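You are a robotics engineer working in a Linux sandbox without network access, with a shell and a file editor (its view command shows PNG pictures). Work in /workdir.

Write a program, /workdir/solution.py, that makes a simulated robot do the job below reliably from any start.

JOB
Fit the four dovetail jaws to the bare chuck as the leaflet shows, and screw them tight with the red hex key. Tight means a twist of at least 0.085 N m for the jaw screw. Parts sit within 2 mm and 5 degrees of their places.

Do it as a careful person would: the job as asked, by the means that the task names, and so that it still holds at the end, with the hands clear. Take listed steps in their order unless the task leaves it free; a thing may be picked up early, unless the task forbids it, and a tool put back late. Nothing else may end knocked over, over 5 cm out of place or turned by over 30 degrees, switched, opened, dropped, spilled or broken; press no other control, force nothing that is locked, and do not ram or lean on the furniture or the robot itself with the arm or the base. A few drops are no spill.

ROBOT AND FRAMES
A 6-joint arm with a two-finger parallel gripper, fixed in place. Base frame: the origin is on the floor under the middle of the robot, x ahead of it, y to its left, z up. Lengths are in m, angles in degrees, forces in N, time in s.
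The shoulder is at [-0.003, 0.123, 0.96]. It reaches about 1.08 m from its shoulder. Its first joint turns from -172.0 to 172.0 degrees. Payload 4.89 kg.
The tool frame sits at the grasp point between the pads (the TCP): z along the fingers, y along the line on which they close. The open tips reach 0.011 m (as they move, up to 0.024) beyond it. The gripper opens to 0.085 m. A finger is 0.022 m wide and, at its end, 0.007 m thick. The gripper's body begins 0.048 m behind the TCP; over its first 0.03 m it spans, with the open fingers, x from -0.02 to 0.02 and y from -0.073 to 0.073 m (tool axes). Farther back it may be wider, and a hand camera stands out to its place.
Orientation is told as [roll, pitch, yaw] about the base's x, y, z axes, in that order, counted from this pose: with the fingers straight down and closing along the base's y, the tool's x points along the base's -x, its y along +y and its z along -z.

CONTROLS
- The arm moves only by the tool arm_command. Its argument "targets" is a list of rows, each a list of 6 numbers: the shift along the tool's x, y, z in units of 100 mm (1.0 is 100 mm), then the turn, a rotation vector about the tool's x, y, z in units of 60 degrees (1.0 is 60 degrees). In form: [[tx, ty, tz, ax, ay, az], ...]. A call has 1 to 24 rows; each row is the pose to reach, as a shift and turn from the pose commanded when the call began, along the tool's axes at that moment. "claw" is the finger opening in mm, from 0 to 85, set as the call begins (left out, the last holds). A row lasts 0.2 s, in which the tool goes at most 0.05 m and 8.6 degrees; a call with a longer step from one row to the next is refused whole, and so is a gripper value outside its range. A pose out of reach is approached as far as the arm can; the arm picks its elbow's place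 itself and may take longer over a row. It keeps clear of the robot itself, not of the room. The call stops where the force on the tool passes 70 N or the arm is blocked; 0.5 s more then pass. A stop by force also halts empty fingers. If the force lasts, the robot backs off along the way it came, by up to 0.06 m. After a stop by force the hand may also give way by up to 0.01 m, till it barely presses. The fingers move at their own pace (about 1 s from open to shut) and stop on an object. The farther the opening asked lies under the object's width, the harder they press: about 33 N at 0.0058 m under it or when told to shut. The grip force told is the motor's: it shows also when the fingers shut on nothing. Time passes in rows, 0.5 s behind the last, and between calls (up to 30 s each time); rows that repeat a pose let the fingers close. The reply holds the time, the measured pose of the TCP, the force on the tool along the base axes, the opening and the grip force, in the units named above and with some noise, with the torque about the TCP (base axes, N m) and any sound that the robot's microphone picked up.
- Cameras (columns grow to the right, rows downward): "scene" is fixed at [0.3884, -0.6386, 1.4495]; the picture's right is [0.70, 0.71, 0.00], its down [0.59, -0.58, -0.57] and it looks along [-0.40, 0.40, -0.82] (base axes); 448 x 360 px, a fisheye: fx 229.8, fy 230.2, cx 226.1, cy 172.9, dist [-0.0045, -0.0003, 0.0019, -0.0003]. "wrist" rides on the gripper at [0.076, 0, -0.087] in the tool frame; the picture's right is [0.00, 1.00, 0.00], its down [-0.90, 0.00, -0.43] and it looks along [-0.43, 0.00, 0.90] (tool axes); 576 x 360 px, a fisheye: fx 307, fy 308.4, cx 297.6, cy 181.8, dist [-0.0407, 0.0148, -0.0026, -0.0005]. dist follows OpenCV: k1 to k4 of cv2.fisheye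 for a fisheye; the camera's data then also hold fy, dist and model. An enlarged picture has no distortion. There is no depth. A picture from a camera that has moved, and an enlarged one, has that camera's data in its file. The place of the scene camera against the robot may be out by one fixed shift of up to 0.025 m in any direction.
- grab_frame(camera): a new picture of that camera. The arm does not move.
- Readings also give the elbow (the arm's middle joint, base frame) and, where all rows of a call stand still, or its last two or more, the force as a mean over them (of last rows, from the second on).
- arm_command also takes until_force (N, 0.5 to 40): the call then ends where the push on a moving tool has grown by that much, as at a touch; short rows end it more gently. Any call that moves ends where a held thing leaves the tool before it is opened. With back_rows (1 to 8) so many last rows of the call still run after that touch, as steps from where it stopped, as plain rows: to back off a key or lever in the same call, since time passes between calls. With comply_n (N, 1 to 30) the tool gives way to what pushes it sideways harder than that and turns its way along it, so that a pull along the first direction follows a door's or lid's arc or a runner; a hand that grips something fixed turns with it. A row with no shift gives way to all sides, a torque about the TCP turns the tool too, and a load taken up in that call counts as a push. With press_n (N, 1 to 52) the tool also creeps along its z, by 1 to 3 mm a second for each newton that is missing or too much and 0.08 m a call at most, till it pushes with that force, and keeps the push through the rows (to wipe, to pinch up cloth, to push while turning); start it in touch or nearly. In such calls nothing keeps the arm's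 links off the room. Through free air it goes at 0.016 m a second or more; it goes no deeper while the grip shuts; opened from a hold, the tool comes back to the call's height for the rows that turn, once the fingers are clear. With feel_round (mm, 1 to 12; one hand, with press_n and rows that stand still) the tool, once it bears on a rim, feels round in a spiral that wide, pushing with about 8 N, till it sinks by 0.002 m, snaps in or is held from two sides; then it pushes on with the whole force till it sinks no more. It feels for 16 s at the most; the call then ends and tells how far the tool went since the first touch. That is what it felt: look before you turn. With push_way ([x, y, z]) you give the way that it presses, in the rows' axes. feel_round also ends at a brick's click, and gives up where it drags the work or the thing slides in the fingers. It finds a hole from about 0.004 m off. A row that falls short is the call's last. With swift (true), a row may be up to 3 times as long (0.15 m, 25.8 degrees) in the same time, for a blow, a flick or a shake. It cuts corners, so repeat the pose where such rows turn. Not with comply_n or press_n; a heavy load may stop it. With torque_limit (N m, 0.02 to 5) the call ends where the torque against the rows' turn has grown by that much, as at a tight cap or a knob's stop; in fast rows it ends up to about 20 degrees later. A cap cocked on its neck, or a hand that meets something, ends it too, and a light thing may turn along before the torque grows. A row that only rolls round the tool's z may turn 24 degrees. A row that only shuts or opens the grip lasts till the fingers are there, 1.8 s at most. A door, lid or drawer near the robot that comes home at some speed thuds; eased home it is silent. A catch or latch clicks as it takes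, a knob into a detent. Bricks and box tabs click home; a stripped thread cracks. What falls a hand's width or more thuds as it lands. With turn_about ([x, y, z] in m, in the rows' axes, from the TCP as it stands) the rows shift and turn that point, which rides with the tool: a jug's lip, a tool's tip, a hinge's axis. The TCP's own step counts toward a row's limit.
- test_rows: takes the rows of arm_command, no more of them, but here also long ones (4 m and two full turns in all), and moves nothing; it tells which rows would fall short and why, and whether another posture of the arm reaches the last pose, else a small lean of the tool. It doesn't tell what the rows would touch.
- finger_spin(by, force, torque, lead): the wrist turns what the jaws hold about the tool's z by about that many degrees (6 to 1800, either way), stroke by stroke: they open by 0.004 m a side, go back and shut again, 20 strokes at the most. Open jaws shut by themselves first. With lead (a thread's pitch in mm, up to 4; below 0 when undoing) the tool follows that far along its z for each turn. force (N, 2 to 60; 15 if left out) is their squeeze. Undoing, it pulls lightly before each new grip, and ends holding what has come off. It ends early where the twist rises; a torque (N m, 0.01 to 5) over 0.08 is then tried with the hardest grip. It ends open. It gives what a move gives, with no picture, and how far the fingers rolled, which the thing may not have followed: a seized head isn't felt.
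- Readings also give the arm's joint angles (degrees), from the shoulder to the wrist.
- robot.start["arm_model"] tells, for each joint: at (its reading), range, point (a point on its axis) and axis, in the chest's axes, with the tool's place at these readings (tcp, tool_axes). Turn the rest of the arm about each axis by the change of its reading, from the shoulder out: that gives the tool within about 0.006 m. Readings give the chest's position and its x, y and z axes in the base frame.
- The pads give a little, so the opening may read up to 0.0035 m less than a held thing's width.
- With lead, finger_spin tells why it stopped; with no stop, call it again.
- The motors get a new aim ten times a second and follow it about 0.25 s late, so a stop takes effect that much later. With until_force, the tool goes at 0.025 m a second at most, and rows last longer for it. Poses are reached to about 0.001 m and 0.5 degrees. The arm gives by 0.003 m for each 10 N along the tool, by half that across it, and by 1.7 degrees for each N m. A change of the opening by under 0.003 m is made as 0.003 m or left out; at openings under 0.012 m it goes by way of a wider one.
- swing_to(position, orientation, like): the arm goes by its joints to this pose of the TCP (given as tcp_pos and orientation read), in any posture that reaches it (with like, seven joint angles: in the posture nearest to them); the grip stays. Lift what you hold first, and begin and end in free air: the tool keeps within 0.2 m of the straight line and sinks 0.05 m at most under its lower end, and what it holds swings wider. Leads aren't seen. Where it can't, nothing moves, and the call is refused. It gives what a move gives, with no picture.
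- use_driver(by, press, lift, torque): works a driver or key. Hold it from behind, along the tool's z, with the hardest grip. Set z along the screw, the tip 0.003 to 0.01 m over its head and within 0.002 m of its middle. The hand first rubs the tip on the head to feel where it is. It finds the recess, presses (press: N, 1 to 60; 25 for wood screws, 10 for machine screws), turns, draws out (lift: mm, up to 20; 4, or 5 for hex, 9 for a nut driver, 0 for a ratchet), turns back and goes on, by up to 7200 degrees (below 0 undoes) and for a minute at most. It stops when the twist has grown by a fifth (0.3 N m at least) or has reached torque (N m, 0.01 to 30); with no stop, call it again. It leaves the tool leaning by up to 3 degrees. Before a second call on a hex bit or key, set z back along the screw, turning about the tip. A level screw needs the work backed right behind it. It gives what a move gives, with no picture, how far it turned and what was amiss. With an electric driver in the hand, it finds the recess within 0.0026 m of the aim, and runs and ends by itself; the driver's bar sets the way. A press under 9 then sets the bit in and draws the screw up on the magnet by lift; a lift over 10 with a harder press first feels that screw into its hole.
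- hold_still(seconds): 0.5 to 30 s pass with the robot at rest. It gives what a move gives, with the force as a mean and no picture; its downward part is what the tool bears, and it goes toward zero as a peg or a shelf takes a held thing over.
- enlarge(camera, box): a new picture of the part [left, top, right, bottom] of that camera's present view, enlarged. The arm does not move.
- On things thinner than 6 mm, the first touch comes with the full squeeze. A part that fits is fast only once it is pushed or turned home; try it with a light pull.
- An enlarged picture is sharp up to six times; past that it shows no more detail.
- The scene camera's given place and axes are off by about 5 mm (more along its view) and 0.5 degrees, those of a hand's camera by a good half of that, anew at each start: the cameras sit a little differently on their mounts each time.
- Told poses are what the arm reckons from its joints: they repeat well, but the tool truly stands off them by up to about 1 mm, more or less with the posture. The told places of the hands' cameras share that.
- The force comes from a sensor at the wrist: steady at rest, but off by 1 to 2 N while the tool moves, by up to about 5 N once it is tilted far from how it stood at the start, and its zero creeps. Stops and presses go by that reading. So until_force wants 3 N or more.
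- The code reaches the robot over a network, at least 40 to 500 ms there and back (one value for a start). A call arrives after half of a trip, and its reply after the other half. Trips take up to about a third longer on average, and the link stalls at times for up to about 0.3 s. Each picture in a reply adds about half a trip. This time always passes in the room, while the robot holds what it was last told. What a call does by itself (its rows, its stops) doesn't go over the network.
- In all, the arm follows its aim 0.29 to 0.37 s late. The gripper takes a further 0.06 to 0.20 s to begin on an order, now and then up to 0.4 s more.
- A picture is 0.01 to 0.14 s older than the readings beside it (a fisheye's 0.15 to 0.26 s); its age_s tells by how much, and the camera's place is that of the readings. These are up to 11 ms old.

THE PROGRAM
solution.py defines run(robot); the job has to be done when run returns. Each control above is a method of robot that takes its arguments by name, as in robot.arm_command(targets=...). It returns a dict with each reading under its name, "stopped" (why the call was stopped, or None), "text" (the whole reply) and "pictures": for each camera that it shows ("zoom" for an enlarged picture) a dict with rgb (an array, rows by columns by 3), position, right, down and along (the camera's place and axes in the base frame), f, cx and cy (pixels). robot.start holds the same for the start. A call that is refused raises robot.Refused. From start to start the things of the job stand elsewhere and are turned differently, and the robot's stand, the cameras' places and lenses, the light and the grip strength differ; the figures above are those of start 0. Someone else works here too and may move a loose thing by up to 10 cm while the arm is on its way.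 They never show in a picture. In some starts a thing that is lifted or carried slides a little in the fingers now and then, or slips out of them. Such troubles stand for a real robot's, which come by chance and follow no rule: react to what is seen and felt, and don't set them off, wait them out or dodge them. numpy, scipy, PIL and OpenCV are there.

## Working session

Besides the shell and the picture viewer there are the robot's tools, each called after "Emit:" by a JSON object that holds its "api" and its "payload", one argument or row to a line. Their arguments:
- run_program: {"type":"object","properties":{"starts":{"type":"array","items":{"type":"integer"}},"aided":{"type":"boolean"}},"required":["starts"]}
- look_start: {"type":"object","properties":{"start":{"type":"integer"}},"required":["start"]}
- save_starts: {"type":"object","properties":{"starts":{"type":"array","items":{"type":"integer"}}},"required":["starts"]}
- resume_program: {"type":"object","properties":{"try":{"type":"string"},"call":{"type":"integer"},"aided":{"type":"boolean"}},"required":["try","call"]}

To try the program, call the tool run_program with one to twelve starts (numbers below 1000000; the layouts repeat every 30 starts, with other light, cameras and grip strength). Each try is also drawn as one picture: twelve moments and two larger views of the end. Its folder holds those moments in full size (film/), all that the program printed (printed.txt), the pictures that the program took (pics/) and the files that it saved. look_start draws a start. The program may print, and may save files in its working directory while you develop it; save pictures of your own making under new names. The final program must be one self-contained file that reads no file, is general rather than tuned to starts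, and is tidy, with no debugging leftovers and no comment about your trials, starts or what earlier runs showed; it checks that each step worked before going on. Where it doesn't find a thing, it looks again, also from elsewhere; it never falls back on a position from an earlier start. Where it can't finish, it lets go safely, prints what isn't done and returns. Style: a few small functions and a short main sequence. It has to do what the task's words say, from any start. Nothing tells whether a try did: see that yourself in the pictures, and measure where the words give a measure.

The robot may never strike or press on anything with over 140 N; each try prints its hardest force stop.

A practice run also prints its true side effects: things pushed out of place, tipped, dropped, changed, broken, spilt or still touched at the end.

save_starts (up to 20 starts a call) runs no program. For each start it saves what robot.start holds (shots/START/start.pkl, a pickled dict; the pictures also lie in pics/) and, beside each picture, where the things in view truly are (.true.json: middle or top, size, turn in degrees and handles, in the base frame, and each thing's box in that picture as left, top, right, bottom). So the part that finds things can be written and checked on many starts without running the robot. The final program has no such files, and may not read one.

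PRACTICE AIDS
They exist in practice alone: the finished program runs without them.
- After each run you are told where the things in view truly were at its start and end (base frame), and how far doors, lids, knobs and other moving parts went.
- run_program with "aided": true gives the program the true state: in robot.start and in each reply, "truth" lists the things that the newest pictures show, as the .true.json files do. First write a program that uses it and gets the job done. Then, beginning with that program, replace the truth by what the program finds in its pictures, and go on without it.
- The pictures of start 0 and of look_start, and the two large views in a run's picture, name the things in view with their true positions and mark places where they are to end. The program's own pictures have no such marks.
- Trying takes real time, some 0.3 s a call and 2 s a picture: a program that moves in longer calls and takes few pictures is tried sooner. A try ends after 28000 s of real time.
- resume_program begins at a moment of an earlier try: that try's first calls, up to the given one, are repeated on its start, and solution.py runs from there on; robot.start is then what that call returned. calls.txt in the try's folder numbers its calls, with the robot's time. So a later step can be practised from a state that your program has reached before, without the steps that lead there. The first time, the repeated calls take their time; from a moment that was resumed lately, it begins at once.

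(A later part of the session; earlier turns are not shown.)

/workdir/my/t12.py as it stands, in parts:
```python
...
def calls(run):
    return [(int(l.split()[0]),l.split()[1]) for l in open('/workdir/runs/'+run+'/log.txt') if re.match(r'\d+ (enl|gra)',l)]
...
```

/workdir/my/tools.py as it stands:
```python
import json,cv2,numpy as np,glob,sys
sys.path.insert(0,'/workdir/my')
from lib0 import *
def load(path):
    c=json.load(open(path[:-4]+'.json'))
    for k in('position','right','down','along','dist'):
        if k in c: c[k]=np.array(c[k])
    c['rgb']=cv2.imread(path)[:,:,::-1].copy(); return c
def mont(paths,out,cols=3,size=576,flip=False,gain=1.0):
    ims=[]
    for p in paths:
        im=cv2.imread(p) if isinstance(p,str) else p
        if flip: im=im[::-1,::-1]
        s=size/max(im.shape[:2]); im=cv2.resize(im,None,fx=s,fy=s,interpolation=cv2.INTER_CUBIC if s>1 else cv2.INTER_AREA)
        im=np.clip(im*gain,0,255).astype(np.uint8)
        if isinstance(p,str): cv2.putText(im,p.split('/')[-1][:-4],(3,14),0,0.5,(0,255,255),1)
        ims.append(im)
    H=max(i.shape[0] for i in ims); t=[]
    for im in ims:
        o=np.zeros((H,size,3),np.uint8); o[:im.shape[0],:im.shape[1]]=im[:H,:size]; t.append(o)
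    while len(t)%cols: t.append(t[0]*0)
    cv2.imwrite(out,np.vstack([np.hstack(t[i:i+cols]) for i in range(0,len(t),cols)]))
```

Emit:
{"api": "run_program", "payload": {
  "starts": [120,121,122,123,127]
}}

```text
start 120: the program ran to its end; ended at 1393 s after 472 calls; force stops 0; side effects: none; picture: runs/044_start120/film.png
truly, at the start (base frame, m): dovetail jaw middle [0.899, 0.194, 0.753], turned 128.0 degrees; dovetail jaw middle [0.606, 0.268, 0.753], turned -4.0 degrees; dovetail jaw middle [0.816, 0.347, 0.753], turned -83.0 degrees; dovetail jaw middle [0.723, 0.309, 0.753], turned -171.0 degrees
truly, at the end (base frame, m): dovetail jaw middle [0.747, 0.175, 0.829], turned 180.0 degrees; dovetail jaw middle [0.78, 0.208, 0.829], turned 90.0 degrees; dovetail jaw middle [0.78, 0.142, 0.828], turned -90.0 degrees; dovetail jaw middle [0.813, 0.175, 0.829], turned 0.0 degrees; jaw screw middle [0.741, 0.175, 0.823], turned 145.0 degrees; jaw screw middle [0.819, 0.175, 0.823], turned 157.0 degrees; jaw screw middle [0.78, 0.214, 0.823], turned -112.0 degrees; jaw screw middle [0.78, 0.136, 0.823], turned 55.0 degrees; red hex key middle [0.817, 0.01, 0.797], turned -96.0 degrees; chuck jaws leaflet middle [1.059, 0.14, 0.873], turned -89.0 degrees; screw rack middle [0.718, 0.022, 0.758], turned -96.0 degrees
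All four jaws are fitted and screwed tight, and the key is back in the rack.

start 121: the program ran to its end; ended at 2852 s after 1434 calls; force stops 0; side effects: none; picture: runs/044_start121/film.png
truly, at the start (base frame, m): dovetail jaw middle [0.715, 0.231, 0.753], turned 86.0 degrees; dovetail jaw middle [0.511, 0.319, 0.753], turned -45.0 degrees; dovetail jaw middle [0.538, 0.214, 0.753], turned -28.0 degrees; dovetail jaw middle [0.814, 0.185, 0.753], turned 30.0 degrees; jaw screw middle [0.652, -0.063, 0.774], turned -174.0 degrees; jaw screw middle [0.697, -0.058, 0.774], turned -174.0 degrees
truly, at the end (base frame, m): dovetail jaw middle [0.68, 0.108, 0.829], turned 90.0 degrees; dovetail jaw middle [0.648, 0.075, 0.829], turned -180.0 degrees; dovetail jaw middle [0.68, 0.042, 0.829], turned -89.0 degrees; dovetail jaw middle [0.712, 0.075, 0.83], turned 2.0 degrees; jaw screw middle [0.641, 0.075, 0.827], turned 178.0 degrees; red hex key middle [0.521, 0.114, 0.748], turned 90.0 degrees; screw rack middle [0.697, -0.058, 0.758], turned -84.0 degrees; miniature volcano bowl middle [0.52, -0.2, 0.751], turned -70.0 degrees; cherry egg cup middle [0.605, -0.2, 0.76], turned -90.0 degrees; purpleheart ring box middle [0.52, -0.285, 0.76], turned -90.0 degrees; walnut napkin ring middle [0.605, -0.285, 0.756], turned -90.0 degrees
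truly, parts that move: postal carton left bottom flap turns from 90 (shut) to 0 (open) degrees: 0 at the start, 0 to 0 on the way, 0 at the end; postal carton left wall turns from 90 (shut) to 0 (open) degrees: 2 at the start, 2 to 2 on the way, 2 at the end; postal carton left top flap turns from 90 (shut) to 0 (open) degrees: 0 at the start, 0 to 0 on the way, 0 at the end
Trying again: the jaw slipped out of the fingers.
Trying again: the key did not go in.
Trying again: the key slipped out of the fingers.
Trying again: the key slipped out of the fingers.
Stopped: no key can be brought into the right grasp. Not done:
- turn screw (left)
- turn screw (far)
- turn screw (near)
- put key back

start 122: the program ran to its end; ended at 1528 s after 560 calls; force stops 0; side effects: none; picture: runs/044_start122/film.png
truly, at the start (base frame, m): dovetail jaw middle [0.666, 0.163, 0.753], turned -158.0 degrees; dovetail jaw middle [0.652, 0.065, 0.753], turned 178.0 degrees; dovetail jaw middle [0.902, 0.047, 0.753], turned 119.0 degrees; dovetail jaw middle [0.768, 0.212, 0.753], turned -139.0 degrees
truly, at the end (base frame, m): dovetail jaw middle [0.813, 0.075, 0.829], turned 0.0 degrees; dovetail jaw middle [0.747, 0.075, 0.829], turned -179.0 degrees; dovetail jaw middle [0.78, 0.108, 0.829], turned 90.0 degrees; dovetail jaw middle [0.78, 0.042, 0.828], turned -90.0 degrees; jaw screw middle [0.741, 0.075, 0.823], turned 163.0 degrees; jaw screw middle [0.819, 0.075, 0.823], turned -180.0 degrees; jaw screw middle [0.78, 0.114, 0.823], turned -109.0 degrees; jaw screw middle [0.78, 0.036, 0.823], turned 76.0 degrees; red hex key middle [0.796, -0.111, 0.797], turned -94.0 degrees; screw rack middle [0.697, -0.103, 0.758], turned -95.0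 degrees; chuck jaws leaflet middle [1.093, 0.026, 0.873], turned -87.0 degrees
truly, parts that move: postal carton left wall turns from 90 (shut) to 0 (open) degrees: 2 at the start, 2 to 2 on the way, 2 at the end; postal carton left top flap turns from 90 (shut) to 0 (open) degrees: 0 at the start, 0 to 0 on the way, 0 at the end; postal carton left bottom flap turns from 90 (shut) to 0 (open) degrees: 0 at the start, 0 to 0 on the way, 0 at the end
All four jaws are fitted and screwed tight, and the key is back in the rack.

start 123: the program ran to its end; ended at 1755 s after 624 calls; force stops 0; side effects: none; picture: runs/044_start123/film.png
truly, at the start (base frame, m): dovetail jaw middle [0.685, -0.046, 0.753], turned 101.0 degrees; dovetail jaw middle [0.658, 0.232, 0.753], turned -116.0 degrees; dovetail jaw middle [0.992, 0.078, 0.753], turned 14.0 degrees; dovetail jaw middle [0.815, 0.234, 0.753], turned -141.0 degrees; purpleheart ring box middle [0.67, -0.285, 0.76], turned -90.0 degrees; miniature volcano bowl middle [0.67, -0.2, 0.751], turned -70.0 degrees
truly, at the end (base frame, m): dovetail jaw middle [0.83, 0.108, 0.829], turned 90.0 degrees; dovetail jaw middle [0.83, 0.042, 0.829], turned -89.0 degrees; dovetail jaw middle [0.798, 0.075, 0.829], turned -180.0 degrees; dovetail jaw middle [0.863, 0.075, 0.829], turned 0.0 degrees; jaw screw middle [0.791, 0.075, 0.823], turned 157.0 degrees; screw rack middle [0.893, -0.05, 0.758], turned -79.0 degrees; cherry egg cup middle [0.755, -0.2, 0.76], turned -90.0 degrees; red hex key middle [0.99, -0.033, 0.797], turned -78.0 degrees; address label middle [0.9, -0.25, 0.815], turned -90.0 degrees; miniature volcano bowl middle [0.67, -0.2, 0.751], turned -70.0 degrees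; label feeder middle [0.926, -0.25, 0.777], turned -90.0 degrees; walnut napkin ring middle [0.755, -0.285, 0.756], turned -90.0 degrees; purpleheart ring box middle [0.67, -0.285, 0.76], turned -90.0 degrees; chuck jaws leaflet middle [1.13, 0.084, 0.873], turned -90.0 degrees; postal carton left top flap middle [0.865, -0.42, 0.748], turned to 0.0 degrees (shut 90.0, open 0.0); postal carton left wall middle [0.78, -0.42, 0.748], turned to 2.0 degrees (shut 90.0, open 0.0)
truly, parts that move: postal carton left bottom flap turns from 90 (shut) to 0 (open) degrees: 0 at the start, 0 to 0 on the way, 0 at the end; postal carton left wall turns from 90 (shut) to 0 (open) degrees: 2 at the start, 2 to 2 on the way, 2 at the end; postal carton front bottom flap turns from 90 (shut) to 0 (open) degrees: 0 at the start, 0 to 0 on the way, 0 at the end; postal carton left top flap turns from 90 (shut) to 0 (open) degrees: 0 at the start, 0 to 0 on the way, 0 at the end; postal carton front top flap turns from 90 (shut) to 0 (open) degrees: 0 at the start, 0 to 0 on the way, 0 at the end
All four jaws are fitted and screwed tight, and the key is back in the rack.

start 127: the program ran to its end; ended at 1660 s after 522 calls; force stops 0; side effects: none; picture: runs/044_start127/film.png
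truly, at the start (base frame, m): dovetail jaw middle [0.436, 0.554, 0.753], turned -94.0 degrees; dovetail jaw middle [0.592, 0.773, 0.753], turned 15.0 degrees; dovetail jaw middle [0.31, 0.601, 0.753], turned 57.0 degrees; dovetail jaw middle [0.48, 0.903, 0.753], turned -124.0 degrees; jaw screw middle [0.514, 0.444, 0.774], turned -130.0 degrees; jaw screw middle [0.543, 0.479, 0.774], turned -130.0 degrees; jaw screw middle [0.572, 0.515, 0.774], turned -130.0 degrees; jaw screw middle [0.602, 0.55, 0.774], turned -130.0 degrees; miniature volcano bowl middle [0.58, 0.368, 0.751], turned -25.0 degrees; purpleheart ring box middle [0.64, 0.308, 0.76], turned -45.0 degrees; cherry egg cup middle [0.64, 0.428, 0.76], turned -45.0 degrees; walnut napkin ring middle [0.7, 0.368, 0.756], turned -45.0 degrees; screw rack middle [0.572, 0.515, 0.758], turned -40.0 degrees; red hex key middle [0.636, 0.592, 0.797], turned -40.0 degrees; postal carton left bottom flap middle [0.753, 0.23, 0.748], turned to 0.0 degrees (shut 90.0, open 0.0)
truly, at the end (base frame, m): dovetail jaw middle [0.521, 0.652, 0.829], turned -45.0 degrees; dovetail jaw middle [0.475, 0.652, 0.829], turned -135.0 degrees; dovetail jaw middle [0.476, 0.699, 0.829], turned 135.0 degrees; dovetail jaw middle [0.522, 0.699, 0.829], turned 45.0 degrees; jaw screw middle [0.471, 0.648, 0.823], turned -165.0 degrees; jaw screw middle [0.526, 0.703, 0.823], turned -163.0 degrees; jaw screw middle [0.471, 0.703, 0.823], turned -67.0 degrees; jaw screw middle [0.526, 0.648, 0.823], turned 119.0 degrees; red hex key middle [0.635, 0.592, 0.797], turned -40.0 degrees; screw rack middle [0.572, 0.515, 0.758], turned -40.0 degrees; chuck jaws leaflet middle [0.782, 0.874, 0.873], turned -43.0 degrees
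truly, parts that move: postal carton left bottom flap turns from 90 (shut) to 0 (open) degrees: 0 at the start, 0 to 0 on the way, 0 at the end
All four jaws are fitted and screwed tight, and the key is back in the rack.
```

View /workdir/runs/044_start121/film.png

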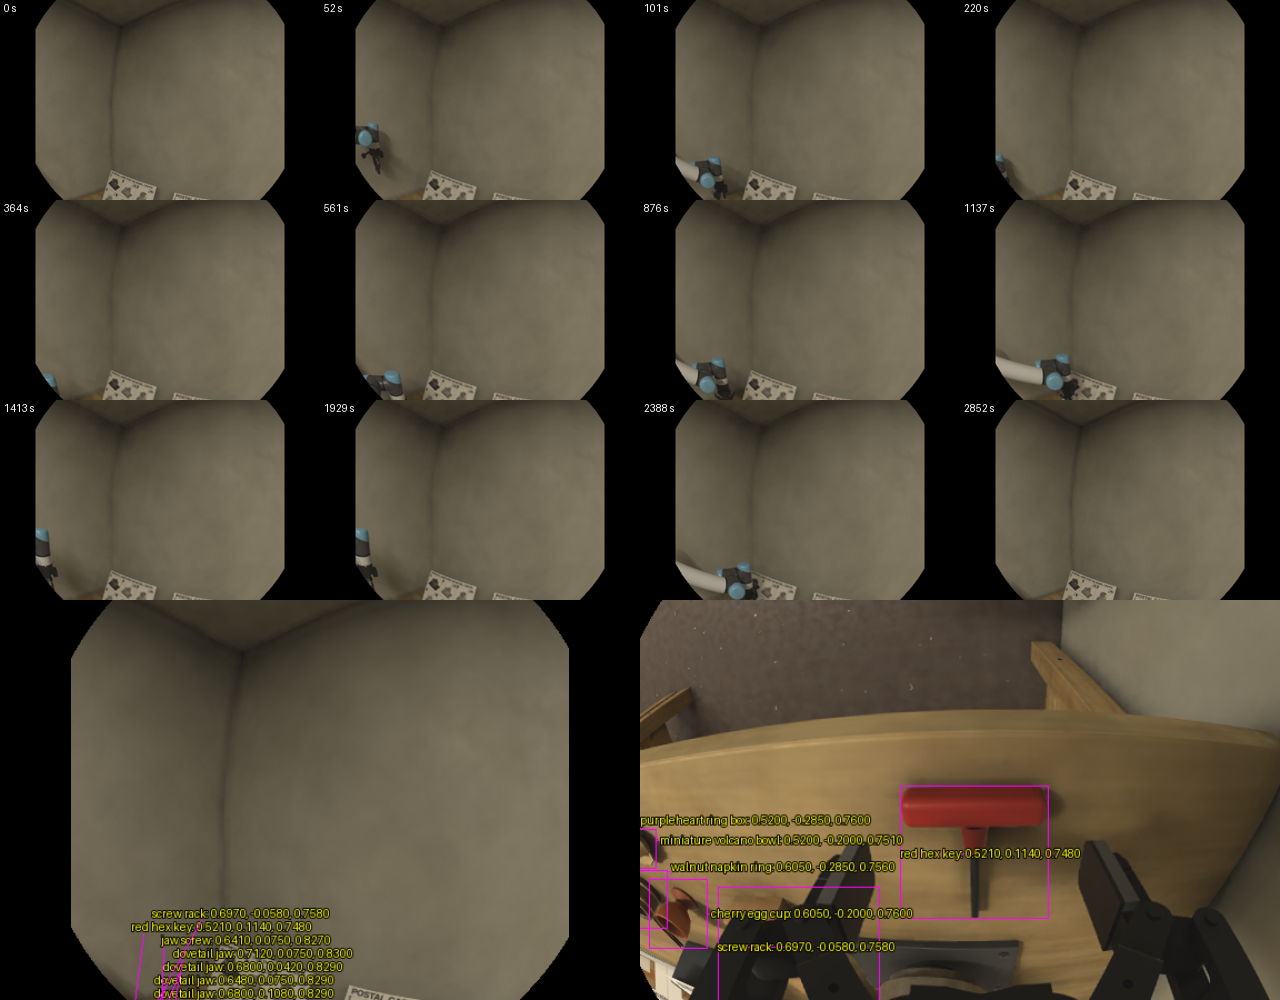

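```bash
cd /workdir; cat my/pw.py; R=runs/044_start121; grep -n "use_driver" $R/calls.txt; ls $R/pics | grep png | wc -l; python3 - <<'E'
L=[l.split() for l in open('/workdir/runs/044_start121/calls.txt')]
pics=[(int(l[0]),float(l[1]),l[3]) for l in L if l[3] in('enlarge','grab_frame')]
first=[int(l[0]) for l in L if l[3]=='use_driver'][0]
print([(i+1,c,k[0]) for i,(c,t,k) in enumerate(pics) if first-25<c<first+190])
E
ls $R/pics | head -5
```

```text
# pw.py cols size run:a-b,c   (picture numbers as in pics/)
import sys,os,glob
sys.path.insert(0,'/workdir/my')
from tools import *
cols,size=int(sys.argv[1]),int(sys.argv[2]); ims=[]
for spec in sys.argv[3:]:
    r,cs=spec.split(':')
    m={int(os.path.basename(p).split('_')[0]):p for p in glob.glob(f'/workdir/runs/{r}/pics/*.png')}
    for c in cs.split(','):
        a,b=(c.split('-')*2)[:2] if '-' in c else (c,c)
        for k in sorted(m):
            if int(a)<=k<=int(b):
                im=cv2.imread(m[k]); im=np.clip(im*(110/max(60,im.mean())),0,255).astype(np.uint8); cv2.putText(im,f"{r.split('start')[-1]}:{k}",(4,26),0,0.9,(0,255,255),2); ims.append(im)
mont(ims,'/workdir/my/v.png',cols=cols,size=size)
392:392 682.5 s use_driver
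403:403 757.8 s use_driver
414:414 829.0 s use_driver
425:425 875.6 s use_driver
437:437 902.5 s use_driver
449:449 948.5 s use_driver
460:460 1010.2 s use_driver
471:471 1076.5 s use_driver
444
[(104, 369, 'e'), (105, 372, 'e'), (106, 374, 'e'), (107, 382, 'e'), (108, 385, 'e'), (109, 396, 'e'), (110, 407, 'e'), (111, 418, 'e'), (112, 428, 'e'), (113, 430, 'e'), (114, 440, 'e'), (115, 442, 'e'), (116, 453, 'e'), (117, 464, 'e'), (118, 475, 'e'), (119, 478, 'e'), (120, 480, 'e'), (121, 494, 'e'), (122, 496, 'e'), (123, 504, 'e'), (124, 507, 'e'), (125, 510, 'e'), (126, 512, 'e'), (127, 516, 'e'), (128, 520, 'e'), (129, 525, 'e'), (130, 527, 'e'), (131, 531, 'e'), (132, 535, 'e'), (133, 540, 'e'), (134, 542, 'e'), (135, 548, 'g'), (136, 549, 'e'), (137, 551, 'g'), (138, 552, 'e'), (139, 553, 'e'), (140, 555, 'g'), (141, 556, 'e'), (142, 557, 'e'), (143, 559, 'g'), (144, 560, 'e'), (145, 562, 'g'), (146, 563, 'e'), (147, 564, 'e'), (148, 566, 'e'), (149, 568, 'e'), (150, 571, 'e'), (151, 574, 'e'), (152, 576, 'e'), (153, 578, 'e'), (154, 581, 'e')]
000_scene.json
000_scene.png
000_wrist.json
000_wrist.png
001_wrist.json
```

```bash
cd /workdir; grep -cE "enlarge|grab_frame" runs/044_start121/calls.txt; python3 my/pw.py 6 256 044_start121:117-134
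```

```text
442
```

View /workdir/my/v.png

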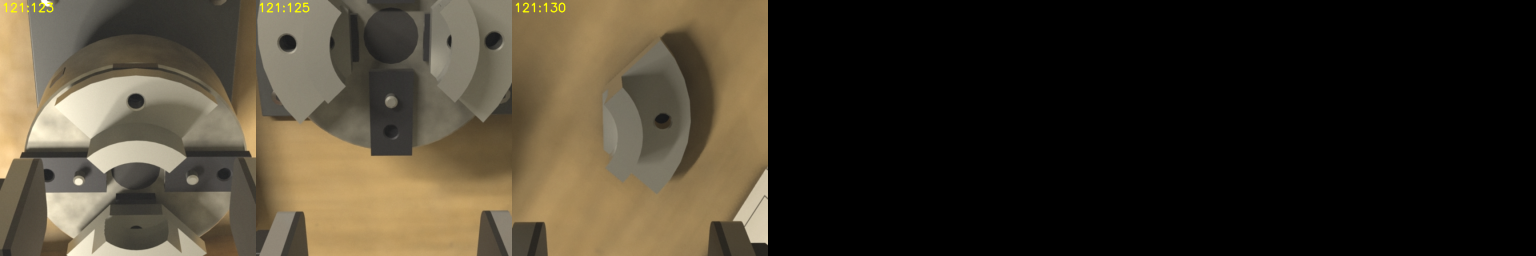

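```bash
cd /workdir; ls; ls runs | tail -20; md5sum solution.py; cat runs/044_start121/printed.txt; wc -l runs/044_start121/calls.txt
```

```text
final.sh
mk.sh
my
pics
runs
shots
solution.py
src
src_v1
src_v10
src_v2
src_v3
src_v4
src_v5
src_v6
src_v7
src_v8
src_v9
start0
035_start87
035_start88
035_start89
036_start86
038_start83
038_start86
038_start89
038_start91
038_start93
038_start94
039_start83
040_start86
041_start88
042_start93
043_start91
044_start120
044_start121
044_start122
044_start123
044_start127
963d90c2bf4fc50daef92a40e4f62d57  solution.py
Trying again: the jaw slipped out of the fingers.
Trying again: the key did not go in.
Trying again: the key slipped out of the fingers.
Trying again: the key slipped out of the fingers.
Stopped: no key can be brought into the right grasp. Not done:
- turn screw (left)
- turn screw (far)
- turn screw (near)
- put key back 
1434 runs/044_start121/calls.txt
```

```bash
cd /workdir; cat src/b_job.py
```

```text
def middle(thing):
    return placed(thing.pose, thing.part.solid.middle)


def upright(place):
    return tilt(place) < 10


def in_rack(thing):
    return thing.part is not JAW and upright(thing.pose) and thing.pose[2, 3] > RACK_Z


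def read(view, guess, reach=0.02, turns=range(-12, 13, 6)):
    """A thing that rests like the guess, within reach of it and turned by one of the turns, or None."""
    part = guess.part
    centre = pose(*placed(guess.pose, part.mark.middle))
    places = turned(inv(centre) @ guess.pose, [0] if part is SCREW else turns)
    score, best = spot(view, centre, reach, part.mark, part.colour, places)[0]
    fit = refine([view], part.mark, best, (5, 5, 0, 0, 0, 10 * (part is not SCREW)), colour=part.outline)
    dbg("read", part.name, score, fit.share, fit.pose)  #D
    return Thing(part, fit.pose) if fit.share > 0.55 and score > part.likeness[0] else None


# ---------------------------------------------------------------- parts and how to hold them

def jaw_grasps():
    """Across the wall or by the wall's ends; only an upright hand across the wall fits between the other jaws."""
    ways = (90, 24, 12.7), (-90, 24, 12.7), (0, 50, 37), (180, 50, 37)
    for (turn, opening, width), lean in itertools.product(ways, range(-32, 33, 8)):
        tips = pose(0.0238, 0, 0.0145 + 0.011 * np.sin(np.radians(abs(lean))), yaw=turn) @ DOWN @ pose(pitch=lean)
        yield Grasp(tips @ pose(z=-0.0243), opening, width, abs(lean) / 8 + opening / 24, lean == 0 and opening == 24)


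# A part is spotted by its mark, the piece of its solid that has the colour, with a correlation above its likeness:
# the first where it stands as usual, the second where it has fallen.
# Its sags (mm) are how far it may have sunk between the pads, its tumbles the ways in which it may lie.
# A pinch is a point on a part (mm), the line along which the pads may close there, and the width between them;
# slanted lines are a last choice for cramped places.
# In a screw's usual grasp the pads sit outward of it, to pass the jaw's wall.
X, Y, Z = np.eye(3)
JAW = Part("jaw", JAW_SHAPE, JAW_SHAPE, GREY, None, (0, 0.5), (0, 4),
           tumbles(JAW_SHAPE, (0, 22, 45, 68, 90, 115, 141, 160, 180), range(0, 360, 24)), list(jaw_grasps()),
           [((23.8, 0, 20), X, 12.7), ((22.9, 0, 22), Y, 37), ((37.2, 0, 7), Y, 64.2),
            ((36, 20, 6), Z, 11.5), ((36, -20, 6), Z, 11.5)])
SCREW = Part("screw", SCREW_SHAPE, SCREW_SHAPE, BLACK, DARK, (0.66, 0.68), (0,),
             tumbles(SCREW_SHAPE, (0, 60, 78, 100, 120, 180), [0]),
             [Grasp(pose(0.005, 0, 0.019, yaw=turn) @ DOWN, 20, 9.7, 0, True) for turn in (180, 0)],
             [((0, 0, z), np.array(line), width) for z, width in ((-3, 9.7), (-13, 5.5))
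              for line in ring(1, 0, 0, range(0, 180, 30))] + [((0, 0, -9), Z, 18)] +
             [((0, 0, -8), np.array(line), width) for slant, width in ((30, 19), (60, 15))
              for line in ring(np.sin(np.radians(slant)), np.cos(np.radians(slant)), 0, range(0, 360, 45))])
KEY = Part("key", KEY_SHAPE, HANDLE, RED, None, (0.76, 0.68), (0, 3, 6, 9),
           tumbles(HANDLE, (70, 90, 110, 180), range(0, 180, 20)),
           [Grasp(pose(z=-0.012, yaw=turn) @ DOWN, 30, 15.6, 0, True) for turn in (0, 180)],
           [((0, 0, -8), X, 71), ((0, 0, -8), Y, 15.6), ((22, 0, -8), Z, 15.6), ((-22, 0, -8), Z, 15.6)])


def pinch_grasps(thing):
    """Grasps for a thing that has fallen over or is hard to reach, each with the pose that the level pads give it."""
    for point, line, width in thing.part.pinches:
        risk, line = 27 if 0 < abs(line[2]) < 1 else 15, thing.pose[:3, :3] @ line
        frame = pose(*placed(thing.pose, np.array(point) * MM), yaw=heading(line))
        place = frame @ pose(pitch=np.degrees(np.arcsin(0.999 * line[2]))) @ inv(frame) @ thing.pose
        for turn, lean, offset, depth in itertools.product((90, -90), range(-LEAN, LEAN + 1, 10), (-9, -6, 0, 6, 9), (2.5, 4, 6)):
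            tips = inv(place) @ frame @ pose(yaw=turn) @ DOWN @ pose(pitch=lean) @ pose(offset * MM, 0, depth * MM)
            x, y, z = placed(inv(tips), thing.part.solid.samples[:, 0]).T / MM
            in_the_way = (abs(x) < 12) & (abs(y) > width / 2 + 1.5) & (z < 1) | (x > -40) & (z < -65)
            if abs(line[2]) < 0.5 and not in_the_way.any():
                slant = tilt(tips @ DOWN)
                cost = slant / 10 + 4 * (slant > LEAN) + (lean / 30) ** 2 + abs(offset) / 6 - depth / 2 + 3 * abs(line[2]) + risk
                yield place, Grasp(tips @ pose(z=-fingertip(width) * MM), min(85, width + 12), width, cost, False)


def grasps(thing):
    """All grasps on a thing, each with the pose that the thing then has."""
    if upright(thing.pose):
        spins = (0, 180) if thing.part is SCREW else (0,)
        yield from ((thing.pose @ pose(yaw=spin), grasp) for grasp in thing.part.grasps for spin in spins)
    if not in_rack(thing):
        yield from pinch_grasps(thing)


# ---------------------------------------------------------------- moving

def posture(tool):
    """The arm's heading, the angle of its last joint, its stretch from the shoulder and where its wrist joints lie."""
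    wrist, shoulder = placed(tool, (0, 0, -0.242)), (0.06, 0, 0.96)
    swing = heading(wrist - shoulder) - np.degrees(np.arcsin(0.133 / max(0.133, norm((wrist - shoulder)[:2]))))
    side = pose(yaw=swing)[:3, 1]
    outward = unit(np.cross(tool[:3, 2], side))
    joints = [wrist, wrist - 0.1 * outward, wrist - 0.1 * outward - 0.133 * side]
    return Posture(swing, heading((-outward @ tool[:3, 0], outward @ tool[:3, 1])), norm(joints[2] - shoulder), joints)


def hand_balls(opening):
    """Balls (x, y, z, radius) that cover the hand, in the tool frame."""
    balls = [(0, 0, -75, 38), (0, 0, -120, 40), (0, 0, -170, 45), (76, 0, -100, 30), (40, 0, -110, 30)]
    half, tip = opening / 2, fingertip(opening - 12)
    for side in (-1, 1):
        balls += [(x, side * (half + 3.5), tip - 5.3, 5) for x in (-7, 7)]
        balls += [(x, side * (half + y), tip, 0) for x in (-11, 11) for y in (0, 7)]
        balls += [(0, side * (half + 8), tip - 26, 12), (0, side * (half + 18), -25, 16), (0, side * 45, -55, 22)]
    return np.array(balls) * MM


class Hand:
    """The arm, the fingers and the wrist camera. The load is the thing held, in the tool frame."""

    def __init__(self, robot):
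        self.robot, self.camera_error = robot, np.eye(4)
        self.load = self.grasp = None
        self.note(robot.start)
        self.first = self.look()

    def note(self, reply):
        self.pose = pose(*reply["tcp_pos"], *reply["orientation"]) @ DOWN
        self.width, self.force = reply["grip_width"] / MM, norm(reply["wrist_force"])
        if self.load and self.width < self.grasp.width / 2:
            name, self.load = self.load.part.name, None
            raise Mishap(f"the {name} slipped out of the fingers")
        return reply["stopped"]

    def send(self, steps, **options):
        rows = [[*step[:3, 3] * 10, *Rotation.from_matrix(step[:3, :3]).as_rotvec(degrees=True) / 60] for step in steps]
        return self.note(self.robot.arm_command(targets=np.array(rows).tolist(), **options))

    def path(self, goal):
        """Steps along the straight line to the goal that turn the way the last joint can go."""
        start, end = posture(self.pose), posture(goal)
        turn, shift = end.twist - end.swing - start.twist + start.swing, inv(self.pose) @ goal
        lean = Rotation.from_matrix((shift @ pose(yaw=-turn))[:3, :3]).as_rotvec()
        count = int(max(norm(shift[:3, 3]) / 0.04, (abs(turn) + np.degrees(norm(lean))) / 8)) + 1
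        for share in np.arange(1, count + 1) / count:
            step = pose(*shift[:3, 3] * share, yaw=turn * share)
            step[:3, :3] = Rotation.from_rotvec(lean * share).as_matrix() @ step[:3, :3]
            yield step

    def move(self, goal, within=0.004, **options):
        """Goes to the goal through free air."""
        for _ in range(4):
            start, steps = self.pose, list(self.path(goal))[:20]
            stopped = self.send(steps + steps[-1:], **options)
            if stopped or self.force > 12:
                self.send([next(self.path(start))])
                raise Mishap(stopped or "the hand met something")
            if distance(self.pose, goal) < within:
                return
        raise Mishap("the arm fell short")

    def miss(self, goal):
        """The way, in the tool frame, from the fingertips or the foot of the load to where the goal has them."""
        point = (0, 0, 0.024)
        if self.load:
            solid = self.load.part.solid
            point = placed(self.load.pose, (*solid.middle[:2], solid.corners[:, 2].min()))
        return placed(inv(self.pose) @ goal, point) - point

    def above(self, goal):
        return -self.pose[2, :3] @ self.miss(goal)

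    def shift(self, way, **options):
        count = int(norm(way) / 0.02) + 1
        return self.send([pose(*way * min(1, row / count)) for row in range(1, count + 2)], **options)

    def aim(self, goal, **options):
        """Goes to the goal as exactly as the arm can."""
        self.move(goal, **options)
        for _ in range(3):
            if norm(self.miss(goal)) > 0.25 * MM:
                self.shift(self.miss(goal))

    def touch(self, goal, force=4):
        """Goes gently towards the goal; tells whether something was in the way."""
        return bool(self.shift(self.miss(goal), until_force=force))

    def lift(self, height):
        stopped = self.shift(self.pose[2, :3] * height)
        if stopped:
            raise Mishap(stopped)

    def press(self, force, **options):
        self.send([np.eye(4)] * 4, press_n=force, push_way=(-self.pose[2, :3]).tolist(), **options)

    def grip(self, opening):
        self.send([np.eye(4)], claw=opening)

    def release(self):
        """Opens the fingers and draws them back."""
        self.load = None
        self.grip(self.grasp.opening - 3)
        self.shift(np.array([0, 0, -0.05]))

    def look(self, at=None, half=0.05):
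        """The whole picture, or an enlargement of what lies within half of a point."""
        if at is None:
            return View(self.robot.grab_frame(camera="wrist")["pictures"]["wrist"], self.pose, self.width, self.camera_error)
        first = self.first
        point = placed(inv(first.pose) @ first.tool @ inv(self.pose), at[:3])
        reach = np.clip(half / norm(point) * first.lens["f"], 48, 180)
        u, v = np.clip(pixels(first.lens, point), reach, np.array(first.image.shape[1::-1]) - reach)
        box = [int(u - reach), int(v - reach), int(u + reach), int(v + reach)]
        return View(self.robot.enlarge(camera="wrist", box=box)["pictures"]["zoom"], self.pose, self.width, self.camera_error)

    def look_at(self, thing):
        return self.look(placed(thing.pose, thing.part.mark.middle), 0.012 + 0.55 * thing.part.mark.size)

    def measure(self):
        """Sees how the load sits, for it may sink, slide or turn between the pads; tells whether it was clearly seen."""
        part, before, pads, fits = self.load.part, self.pose @ self.load.pose, self.pose @ pose(z=0.015), []
        view, firm = self.look_at(Thing(part, before)), self.grasp.direct and part is not JAW
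        slack = (1, 0.5, 3, 0.5, 1.5 * (part is SCREW), 0) if firm else (3, 0.5, 3, 0.5, 4, 4 * (part is JAW))
        for slide, turn, twist in itertools.product((0, -4, 4), (0, -5, 5), (0, -6, 6)[:1 + 2 * (part is JAW)]):
            if all(fit.share < (0.5 if part is SCREW else 0.8) for fit in fits):
                guess = pads @ pose(slide * MM, pitch=turn, yaw=twist) @ inv(pads) @ before
                fits += [refine([view], part.solid, raised(guess, -sag * MM), slack, axes=self.pose, colour=part.outline)
                         for sag in part.sags]
        sideways = np.array([norm(placed(fit.pose - before, part.solid.corners)[:, :2], axis=1).max() for fit in fits])
        fit = fits[np.argmax([fit.share for fit in fits] - (30 if firm else 5) * sideways)]
        if fit.share > 0.6:
            self.load = Thing(part, inv(self.pose) @ (follow_blade(view, fit.pose) if firm and part is KEY else fit.pose))
        dbg("measure", part.name, [round(f.share, 2) for f in (fits[0], fit)], self.load.pose @ self.grasp.pose)  #D
        return fit.share > 0.6

    def holding_at(self, goal):
        """The tool pose that has the load at the goal."""
        return goal @ inv(self.load.pose)


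# ---------------------------------------------------------------- the workplace

def chuck_in(hand, view):
    """The chuck's pose, with x away from the robot, if the view shows its cross of dark slides."""
    for score, guess in spot(view, pose(*hand.pose[:2, 3], SLIDE_Z), 0.8, SLIDES, DARK, turned(pose(), range(0, 90, 6)), 2):
        if score > 0.5:
            close = hand.look(guess[:3, 3], 0.08)
            _, guess = spot(close, guess, 0.02, SLIDES, DARK, turned(pose(), range(-6, 7, 2)))[0]
            chuck, share, _ = refine([close], SLIDES, guess, (5, 5, 0, 0, 0, 3), colour=DARK)
            dbg("find_chuck", score, share, chuck)  #D
            if share > 0.5:
                return chuck @ pose(yaw=90 * round((heading(chuck[:, 3]) - heading(chuck[:, 0])) / 90))


def find_chuck(hand):
    """Looks round from above, far enough out for the elbow to clear the robot's body.
    While the chuck is not in sight, goes on to whatever looks most like the red key."""
    place, keys = (max(0.42, hand.pose[0, 3]), hand.pose[1, 3]), []
    for _ in range(4):
        for pitch, yaw in ((0, 0), (-20, 0), (-20, -35), (-20, 35), (-20, 70)):
            hand.move(pose(*place, 1.32, 0, pitch, yaw) @ DOWN @ pose(z=0.12), claw=85)
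            view = hand.look()
            chuck = chuck_in(hand, view)
            if chuck is not None:
                return chuck
            keys += spot(view, pose(*place, KEY_Z), 0.8, HANDLE, RED, turned(pose(), range(0, 180, 12)), 2)
        _, key = max(keys, key=lambda match: match[0])
        keys = [(score - (gap(other, key) < 0.1), other) for score, other in keys]
        place = unit(key[:2, 3]) * np.clip(norm(key[:2, 3]) - 0.1, 0.55, 0.75)
    raise Mishap("the chuck is not to be seen")


def calibrate(hand, chuck):
    """Measures the chuck, and with it how the camera sits on the hand, from five sides."""
    views = []
    for x, y, z, yaw in ((-0.04, 0.06, 0.15, 0), (-0.04, -0.06, 0.15, 0), (0, 0, 0.06, 0), (0, 0, 0.06, -90), (0, 0, 0.06, 90)):
        hand.move(chuck @ pose(x, y, z, yaw=yaw) @ DOWN)
        views.append(hand.look(chuck[:3, 3], 0.07))
        if len(views) == 1:
            chuck = spot(views[0], chuck, 0.03, SLIDES, DARK, turned(pose(), range(-4, 5)))[0][1]
    chuck, share, hand.camera_error = refine(views, SLIDES, chuck, (5, 5, 0, 0, 0, 3, 3, 3, 4, 0.4, 0.4, 0.4),
                                             (9, 6, 4, 2.5, 1.5, 1, 0.8))
    dbg("calibrate", share, chuck, hand.camera_error)  #D
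< truncated lines 273-526 >
...iew = hand.look_at(thing)
    seen = read(view, thing, 0.012)
    if seen is None:
        raise Mishap(f"the {thing.part.name} is not where it was")
    if thing.part is not KEY:
        return seen.pose
    hand.move(min((hand.pose @ pose(yaw=turn) for turn in (70, -70)), key=lambda tool: bench.awkwardness(tool, 45)))
    return refine([view, hand.look(middle(seen), 0.06)], KEY_SHAPE, seen.pose, (3, 3, 1, 3, 3, 3)).pose


def grab(hand, part, place, grasp):
    """Closes the fingers on a thing just ahead of them, lifts it and sees how it sits."""
    hand.aim(place @ grasp.pose @ pose(z=-0.03), claw=grasp.opening)
    if hand.touch(place @ grasp.pose, 8) and norm(hand.miss(place @ grasp.pose)) > 0.003:
        raise Mishap("the fingers met something")
    hand.grip(0)
    hand.grasp = grasp
    if abs(hand.width - grasp.width) > 3:
        hand.release()
        raise Mishap(f"the fingers did not close on the {part.name}")
    centring = pose(y=-placed(inv(hand.pose) @ place, grasp.pose[:3, 3])[1])
    hand.load = Thing(part, centring @ inv(hand.pose) @ place)
    hand.lift(0.055)
    hand.measure()


def take(bench, thing, place, grasp):
    """Goes to a thing on the bench and lifts it."""
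    hand, part = bench.hand, thing.part
    bench.things = [other for other in bench.things if other is not thing]
    bench.failed_grasps.append(place @ grasp.pose)
    if part is KEY and not grasp.direct:
        bench.find_hole()
    hand.grip(min(85, grasp.opening + 15))
    bench.travel(place @ grasp.pose @ pose(z=-LOOK))
    if upright(thing.pose):
        place = last_look(bench, Thing(part, place))
    if part is SCREW and in_rack(thing):
        bench.vacated.append(inv(bench.rack) @ place)
    grab(hand, part, place, grasp)
    bench.failed_grasps.pop()


def fetch(bench, part, goal):
    """Takes a thing of the part in a grasp that suits the goal, setting it down to grasp it anew if need be."""
    for _ in range(8):
        for _ in range(2):
            if not bench.found(part):
                bench.survey(part)
        cost, thing, place, grasp = choose(bench, part, goal)
        dbg("plan", part.name, cost, *([] if thing is None else [thing.pose, place @ grasp.pose, grasp.opening, tilt(grasp.pose @ DOWN)]))  #D
        if cost < np.inf:
            take(bench, thing, place, grasp)
            if suits(grasp, goal):
                return
            put_away(bench, goal)
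        else:
            make_room(bench, part)
    raise Defeat(f"no {part.name} can be brought into the right grasp")


def insert(bench, goal, rim, force):
    """Lowers the load to the goal, past a rim so far above it, feeling round where it meets the rim."""
    hand = bench.hand
    bench.travel(raised(hand.holding_at(goal), rim + 0.04))
    for _ in range(3):
        hand.measure()
        home = hand.holding_at(goal)
        hand.move(raised(home, rim + 0.024))
        if not hand.touch(raised(home, rim + 0.003)):
            hand.aim(raised(home, rim + 0.003))
            hand.touch(raised(home, -0.004))
            dbg("touch", hand.load.part.name, hand.miss(home) * 1000)  #D
            hand.press(force, **{"feel_round": 3} if hand.above(home) > rim / 3 else {})
            dbg("felt", hand.miss(home) * 1000)  #D
            if hand.above(home) < rim / 3:
                return hand.release()
        dbg("stuck", hand.miss(home) * 1000)  #D
        hand.lift(home[2, 3] + rim + 0.04 - hand.pose[2, 3])
    raise Mishap(f"the {hand.load.part.name} did not go in")


def park(bench, goal):
    """Sets the load down on a free patch of the bench: if it can be, a jaw upright and turned like the goal,
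    anything else lying with its top towards the robot."""
    hand, (part, held), options = bench.hand, bench.hand.load, []
    wanted, slant = 90 * (part is not JAW), tilt(DOWN @ held)
    for lean in (LEAN, 20):
        rest = tipped(DOWN @ held, np.clip(wanted, slant - lean, slant + lean))
        yaw = heading((inv(bench.frame) @ goal)[:, 0]) - heading(rest[:, 0]) if upright(rest) else -heading(-rest[:, 2])
        rest = pose(yaw=yaw) @ rest
        rest = pose(*-placed(rest, part.solid.middle)[:2], -part.solid.lowest(rest)) @ rest
        for x, y, turn in itertools.product(np.arange(-0.2, 0.13, 0.04), np.arange(-0.08, 0.17, 0.04),
                                            (0, -60, 60, -120, 120, 180)):
            room = bench.clearance(placed(bench.frame, [(x, y, 0)]), max(0.035, part.solid.size / 2))
            place = bench.frame @ pose(x, y, yaw=turn) @ rest
            if room > 0.01:
                cost = bench.awkwardness(raised(hand.holding_at(place), 0.008), hand.grasp.opening) - 50 * min(room, 0.04)
                options.append((cost + abs(turn) / (100 if upright(rest) else 30) + abs(tilt(rest) - wanted) / 2, place))
    cost, place = min(options, key=lambda option: option[0], default=(np.inf, None))
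    dbg("park", part.name, cost, place, slant)  #D
    if cost == np.inf:
        raise Mishap("there is no room on the bench")
    bench.travel(raised(hand.holding_at(place), 0.03))
    hand.touch(raised(hand.holding_at(place), -0.01))
    bench.things = bench.things + [Thing(part, place)] if upright(place) else []
    hand.release()


def set_down(bench, _):
    """Lowers the load, with the hand upright, onto whatever is under it."""
    hand = bench.hand
    hand.move(bench.inward(hand.pose, 0.92))
    if hand.touch(raised(hand.pose, -0.25)):
        hand.release()


def put_away(bench, goal):
    """Stands the key or a screw in the rack if the grasp allows it; all else goes on the bench."""
    hand, part, homes = bench.hand, bench.hand.load.part, []
    if part is KEY and hand.grasp.direct:
        bench.find_hole()
    if part is not JAW and tilt(DOWN @ hand.load.pose) < LEAN + 8:
        holes, turn = ([pose(z=KEY_Z - RACK_Z)], 180 if hand.grasp.direct else 60) if part is KEY else (bench.vacated, 45)
        homes = [bench.rack @ hole @ pose(yaw=yaw) for hole in holes for yaw in range(0, 360, turn)]
        homes = [home for home in homes if bench.is_new(Thing(part, home))]
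    costs = [bench.awkwardness(raised(hand.holding_at(home), 0.008), hand.grasp.opening) for home in homes]
    dbg("homes", np.sort(costs)[:4], tilt(DOWN @ hand.load.pose))  #D
    if min(costs, default=np.inf) == np.inf:
        return park(bench, goal)
    home = homes[np.argmin(costs)]
    if part is KEY:
        insert(bench, home, 0.027, 6)
        bench.add(Thing(KEY, home))
    else:
        insert(bench, raised(home, 0.006), 0.006, 5)
        bench.things = []


def slide_rack(bench, way):
    """Slides the rack by its near end."""
    hand, tool = bench.hand, bench.rack @ pose(0, 0.17, 0.002, yaw=-90) @ DOWN
    bench.travel(raised(tool, 0.04), claw=76)
    if hand.touch(tool, 8):
        raise Mishap("the fingers met something")
    hand.grip(56)
    start = hand.pose
    hand.touch(pose(*way) @ start, 15)
    way = (hand.pose - start)[:3, 3] * (1, 1, 0)
    bench.pulled, bench.rack, bench.things = bench.pulled + way, pose(*way) @ bench.rack, []
    hand.grip(76)
    hand.lift(0.05)


def make_room(bench, part):
    """Slides the rack towards the robot if a thing in it is out of reach, or away from the chuck to free a fallen screw."""
    if bench.rack is not None and norm(bench.pulled) < 0.035:
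        if any(map(in_rack, bench.found(part))):
            return slide_rack(bench, 0.025 * bench.rack[:3, 1])
        room = 0.195 + placed(inv(bench.frame) @ bench.rack, [(0, -0.022, 0), (0, 0.222, 0)])[:, 1].min()
        if part is SCREW and room > 0.015:
            return slide_rack(bench, -min(room, 0.04) * bench.frame[:3, 1])
    if bench.found(part):
        raise Mishap(f"no {part.name} can be grasped")
    raise Defeat(f"a {part.name} is nowhere to be seen")


# ---------------------------------------------------------------- the steps, each with its check

def holds_screw(view, seat):
    """Whether a screw stands or leans in the jaw's hole; the key sets a leaning one straight."""
    leaning = [seat.screw(0.009) @ pose(pitch=18, yaw=yaw) @ pose(z=0.012) for yaw in range(0, 360, 30)]
    return (refine([view], SCREW_SHAPE, seat.screw(), (1, 1, 1), colour=DARK).share > 0.42 or
            any(refine([view], SCREW_SHAPE, guess, (1, 1, 1, 3, 3), colour=DARK).share > 0.54 for guess in leaning))


def inspect(bench, seat):
    """Notes whether the jaw and its screw are in this seat, seen from where the hand sets the screw."""
    grasp = next(grasp for grasp in SCREW.grasps if suits(grasp, seat.place))
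    bench.travel(seat.place @ pose(0.039, 0, 0.08) @ grasp.pose, claw=50)
    view = bench.hand.look_at(Thing(JAW, seat.place))
    jaw, share, _ = refine([view], JAW_SHAPE, seat.place, (1.5, 1.5, 0, 0, 0, 1.5))
    seat.jaw = jaw if share > 0.62 and distance(jaw, seat.place) < 2 * MM else None
    seat.screwed = seat.jaw is not None and holds_screw(view, seat)
    dbg("inspect", seat.name, share, inv(seat.place) @ jaw, seat.jaw is not None and refine([view], SCREW_SHAPE, seat.screw(), (1, 1, 1), colour=DARK).share)  #D


def jaw_is_fitted(bench, seat):
    inspect(bench, seat)
    return seat.jaw is not None


def jaw_askew(bench, seat):
    """The pose of a jaw that sits askew on this seat, or None."""
    view, pin = bench.hand.look_at(Thing(JAW, seat.place)), seat.place @ pose(0.025, 0, 0.004)
    jaw, share, _ = max((refine([view], JAW_SHAPE, pin @ pose(*shift, yaw=turn) @ pose(-0.025), (3, 3, 1.5, 4, 4, 5))
                         for shift in square(0.004, 0.004).reshape(-1, 3) for turn in (0, -8, 8)), key=lambda fit: fit.share)
    dbg("askew", share, inv(seat.place) @ jaw)  #D
    return jaw if share > 0.68 else None


def fit_jaw(bench, seat):
    """Sets a jaw on the seat: one that was left askew on it, or else one from the bench."""
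    askew, seat.tried = jaw_askew(bench, seat) if seat.tried else None, False
    if askew is None:
        seat.tried = True
        fetch(bench, JAW, seat.place)
    else:
        grasp = next(grasp for grasp in JAW.grasps if suits(grasp, seat.place))
        bench.travel(raised(askew @ grasp.pose, 0.05), claw=grasp.opening)
        grab(bench.hand, JAW, askew, grasp)
        seat.tried = True
    insert(bench, seat.place, 0.005, 15)


def screw_is_set(bench, seat):
    persist(bench, seat, jaw_is_fitted, fit_jaw)
    return seat.screwed


def set_screw(bench, seat):
    fetch(bench, SCREW, seat.screw())
    insert(bench, seat.screw(), 0.0085, 5)


def key_tip(hand):
    return placed(hand.load.pose, (0, 0, -0.106))


def key_on_screw(bench, seat):
    """The upright tool pose that has the key's tip on the head of this screw."""
    return pose(*seat.screw()[:3, 3], yaw=heading(bench.frame[:, 0])) @ DOWN @ pose(*-key_tip(bench.hand))


def screw_is_tight(_, seat):
    return seat.tight


def turn_screw(bench, seat):
    """Works the key for a spell; if it sits askew or has slid far, stands it in the rack to be taken anew.
    The screw is tight once its head is down on the jaw and the wrist still reads the twist, or the key stalls anew."""
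    hand = bench.hand
    if hand.load is None:
        fetch(bench, KEY, bench.rack)
    bench.travel(raised(key_on_screw(bench, seat), 0.032))
    if not hand.measure() or norm(key_tip(hand)[:2]) > 0.004 or key_tip(hand)[2] > 0.109:
        return put_away(bench, bench.rack)
    dbg("tip", key_tip(hand) * 1000)  #D
    head = key_on_screw(bench, seat)
    hand.aim(raised(head, 0.008))
    if not hand.touch(raised(head, -0.016), 3):
        raise Mishap("the key did not meet the screw")
    dbg("head", hand.miss(head) * 1000)  #D
    hand.lift(0.006)
    reply = hand.robot.use_driver(by=2000, press=10, lift=5, torque=TWIST)
    stopped = hand.note(reply)
    hand.move(hand.pose @ pose(z=-0.025))
    hand.move(raised(head, 0.032))
    if stopped and "twist" in stopped:
        screw = refine([hand.look(seat.screw()[:3, 3], 0.025)], SCREW_SHAPE, seat.screw(0.0175), (0.3, 0.3, 3), colour=DARK).pose
        dbg("down", inv(seat.screw(0.0175)) @ screw)  #D
        if screw[2, 3] < seat.screw(0.02)[2, 3]:
            seat.tight, seat.stalled = seat.stalled or reply["wrist_torque"][2] < -TWIST, True


def key_is_back(bench, _):
    if bench.hand.load is None:
        bench.survey(KEY)
    return any(upright(key.pose) and abs(wrapped(heading(key.pose[:, 0]) - heading(bench.rack[:, 0]), 180)) < 15
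               for key in bench.found(KEY))


def put_key_back(bench, _):
    if bench.hand.load is None:
        fetch(bench, KEY, bench.rack)
    put_away(bench, bench.rack)


def rack_is_back(bench, _):
    return norm(bench.pulled) < 0.01


def slide_rack_back(bench, _):
    slide_rack(bench, -bench.pulled)


# ---------------------------------------------------------------- the job

def empty_hand(bench):
    for way in (put_away, put_away, park, set_down):
        with contextlib.suppress(Mishap, bench.hand.robot.Refused):
            if bench.hand.load:
                way(bench, bench.frame)


def persist(bench, seat, check, action):
    """Acts until the check passes. After a mishap it empties the hand and forgets where things were."""
    patience = 40
    while patience > 0:
        try:
            if check(bench, seat):
                return
            action(bench, seat)
            patience -= 1
        except Mishap as mishap:
            print(f"Trying again: {mishap}.")
            dbg("MISHAP", mishap)  #D
            bench.hand.look()  #D
            empty_hand(bench)
            bench.things, patience = [], patience - 3
            if bench.hand.load:
                raise Defeat(f"the {bench.hand.load.part.name} cannot be set down") from mishap
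    raise Defeat("a step failed again and again")


def find_bench(hand):
    for _ in range(3):
        with contextlib.suppress(Mishap):
            return Bench(hand, calibrate(hand, find_chuck(hand)))
    raise Defeat("the chuck is not to be found")


def run(robot):
    try:
        bench = find_bench(Hand(robot))
    except (Defeat, robot.Refused) as reason:
        return print(f"Nothing is done: {reason}.")
    stages = (jaw_is_fitted, fit_jaw), (screw_is_set, set_screw), (screw_is_tight, turn_screw)
    steps = [(seat, *stage) for stage in stages for seat in bench.seats]
    steps += [(None, key_is_back, put_key_back), (None, rack_is_back, slide_rack_back)]
    try:
        while steps:
            save_state(bench, steps[0][2].__name__ + (steps[0][0].name if steps[0][0] else ""))  #D
            persist(bench, *steps[0])
            steps.pop(0)
        print("All four jaws are fitted and screwed tight, and the key is back in the rack.")
    except (Defeat, robot.Refused) as reason:
        print(f"Stopped: {reason}. Not done:")
        dbg("DEFEAT", reason)  #D
        for seat, check, action in steps:
            if check is not rack_is_back or not rack_is_back(bench, seat):
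                print("-", action.__name__.replace("_", " "), f"({seat.name})" if seat else "")
        empty_hand(bench)
```

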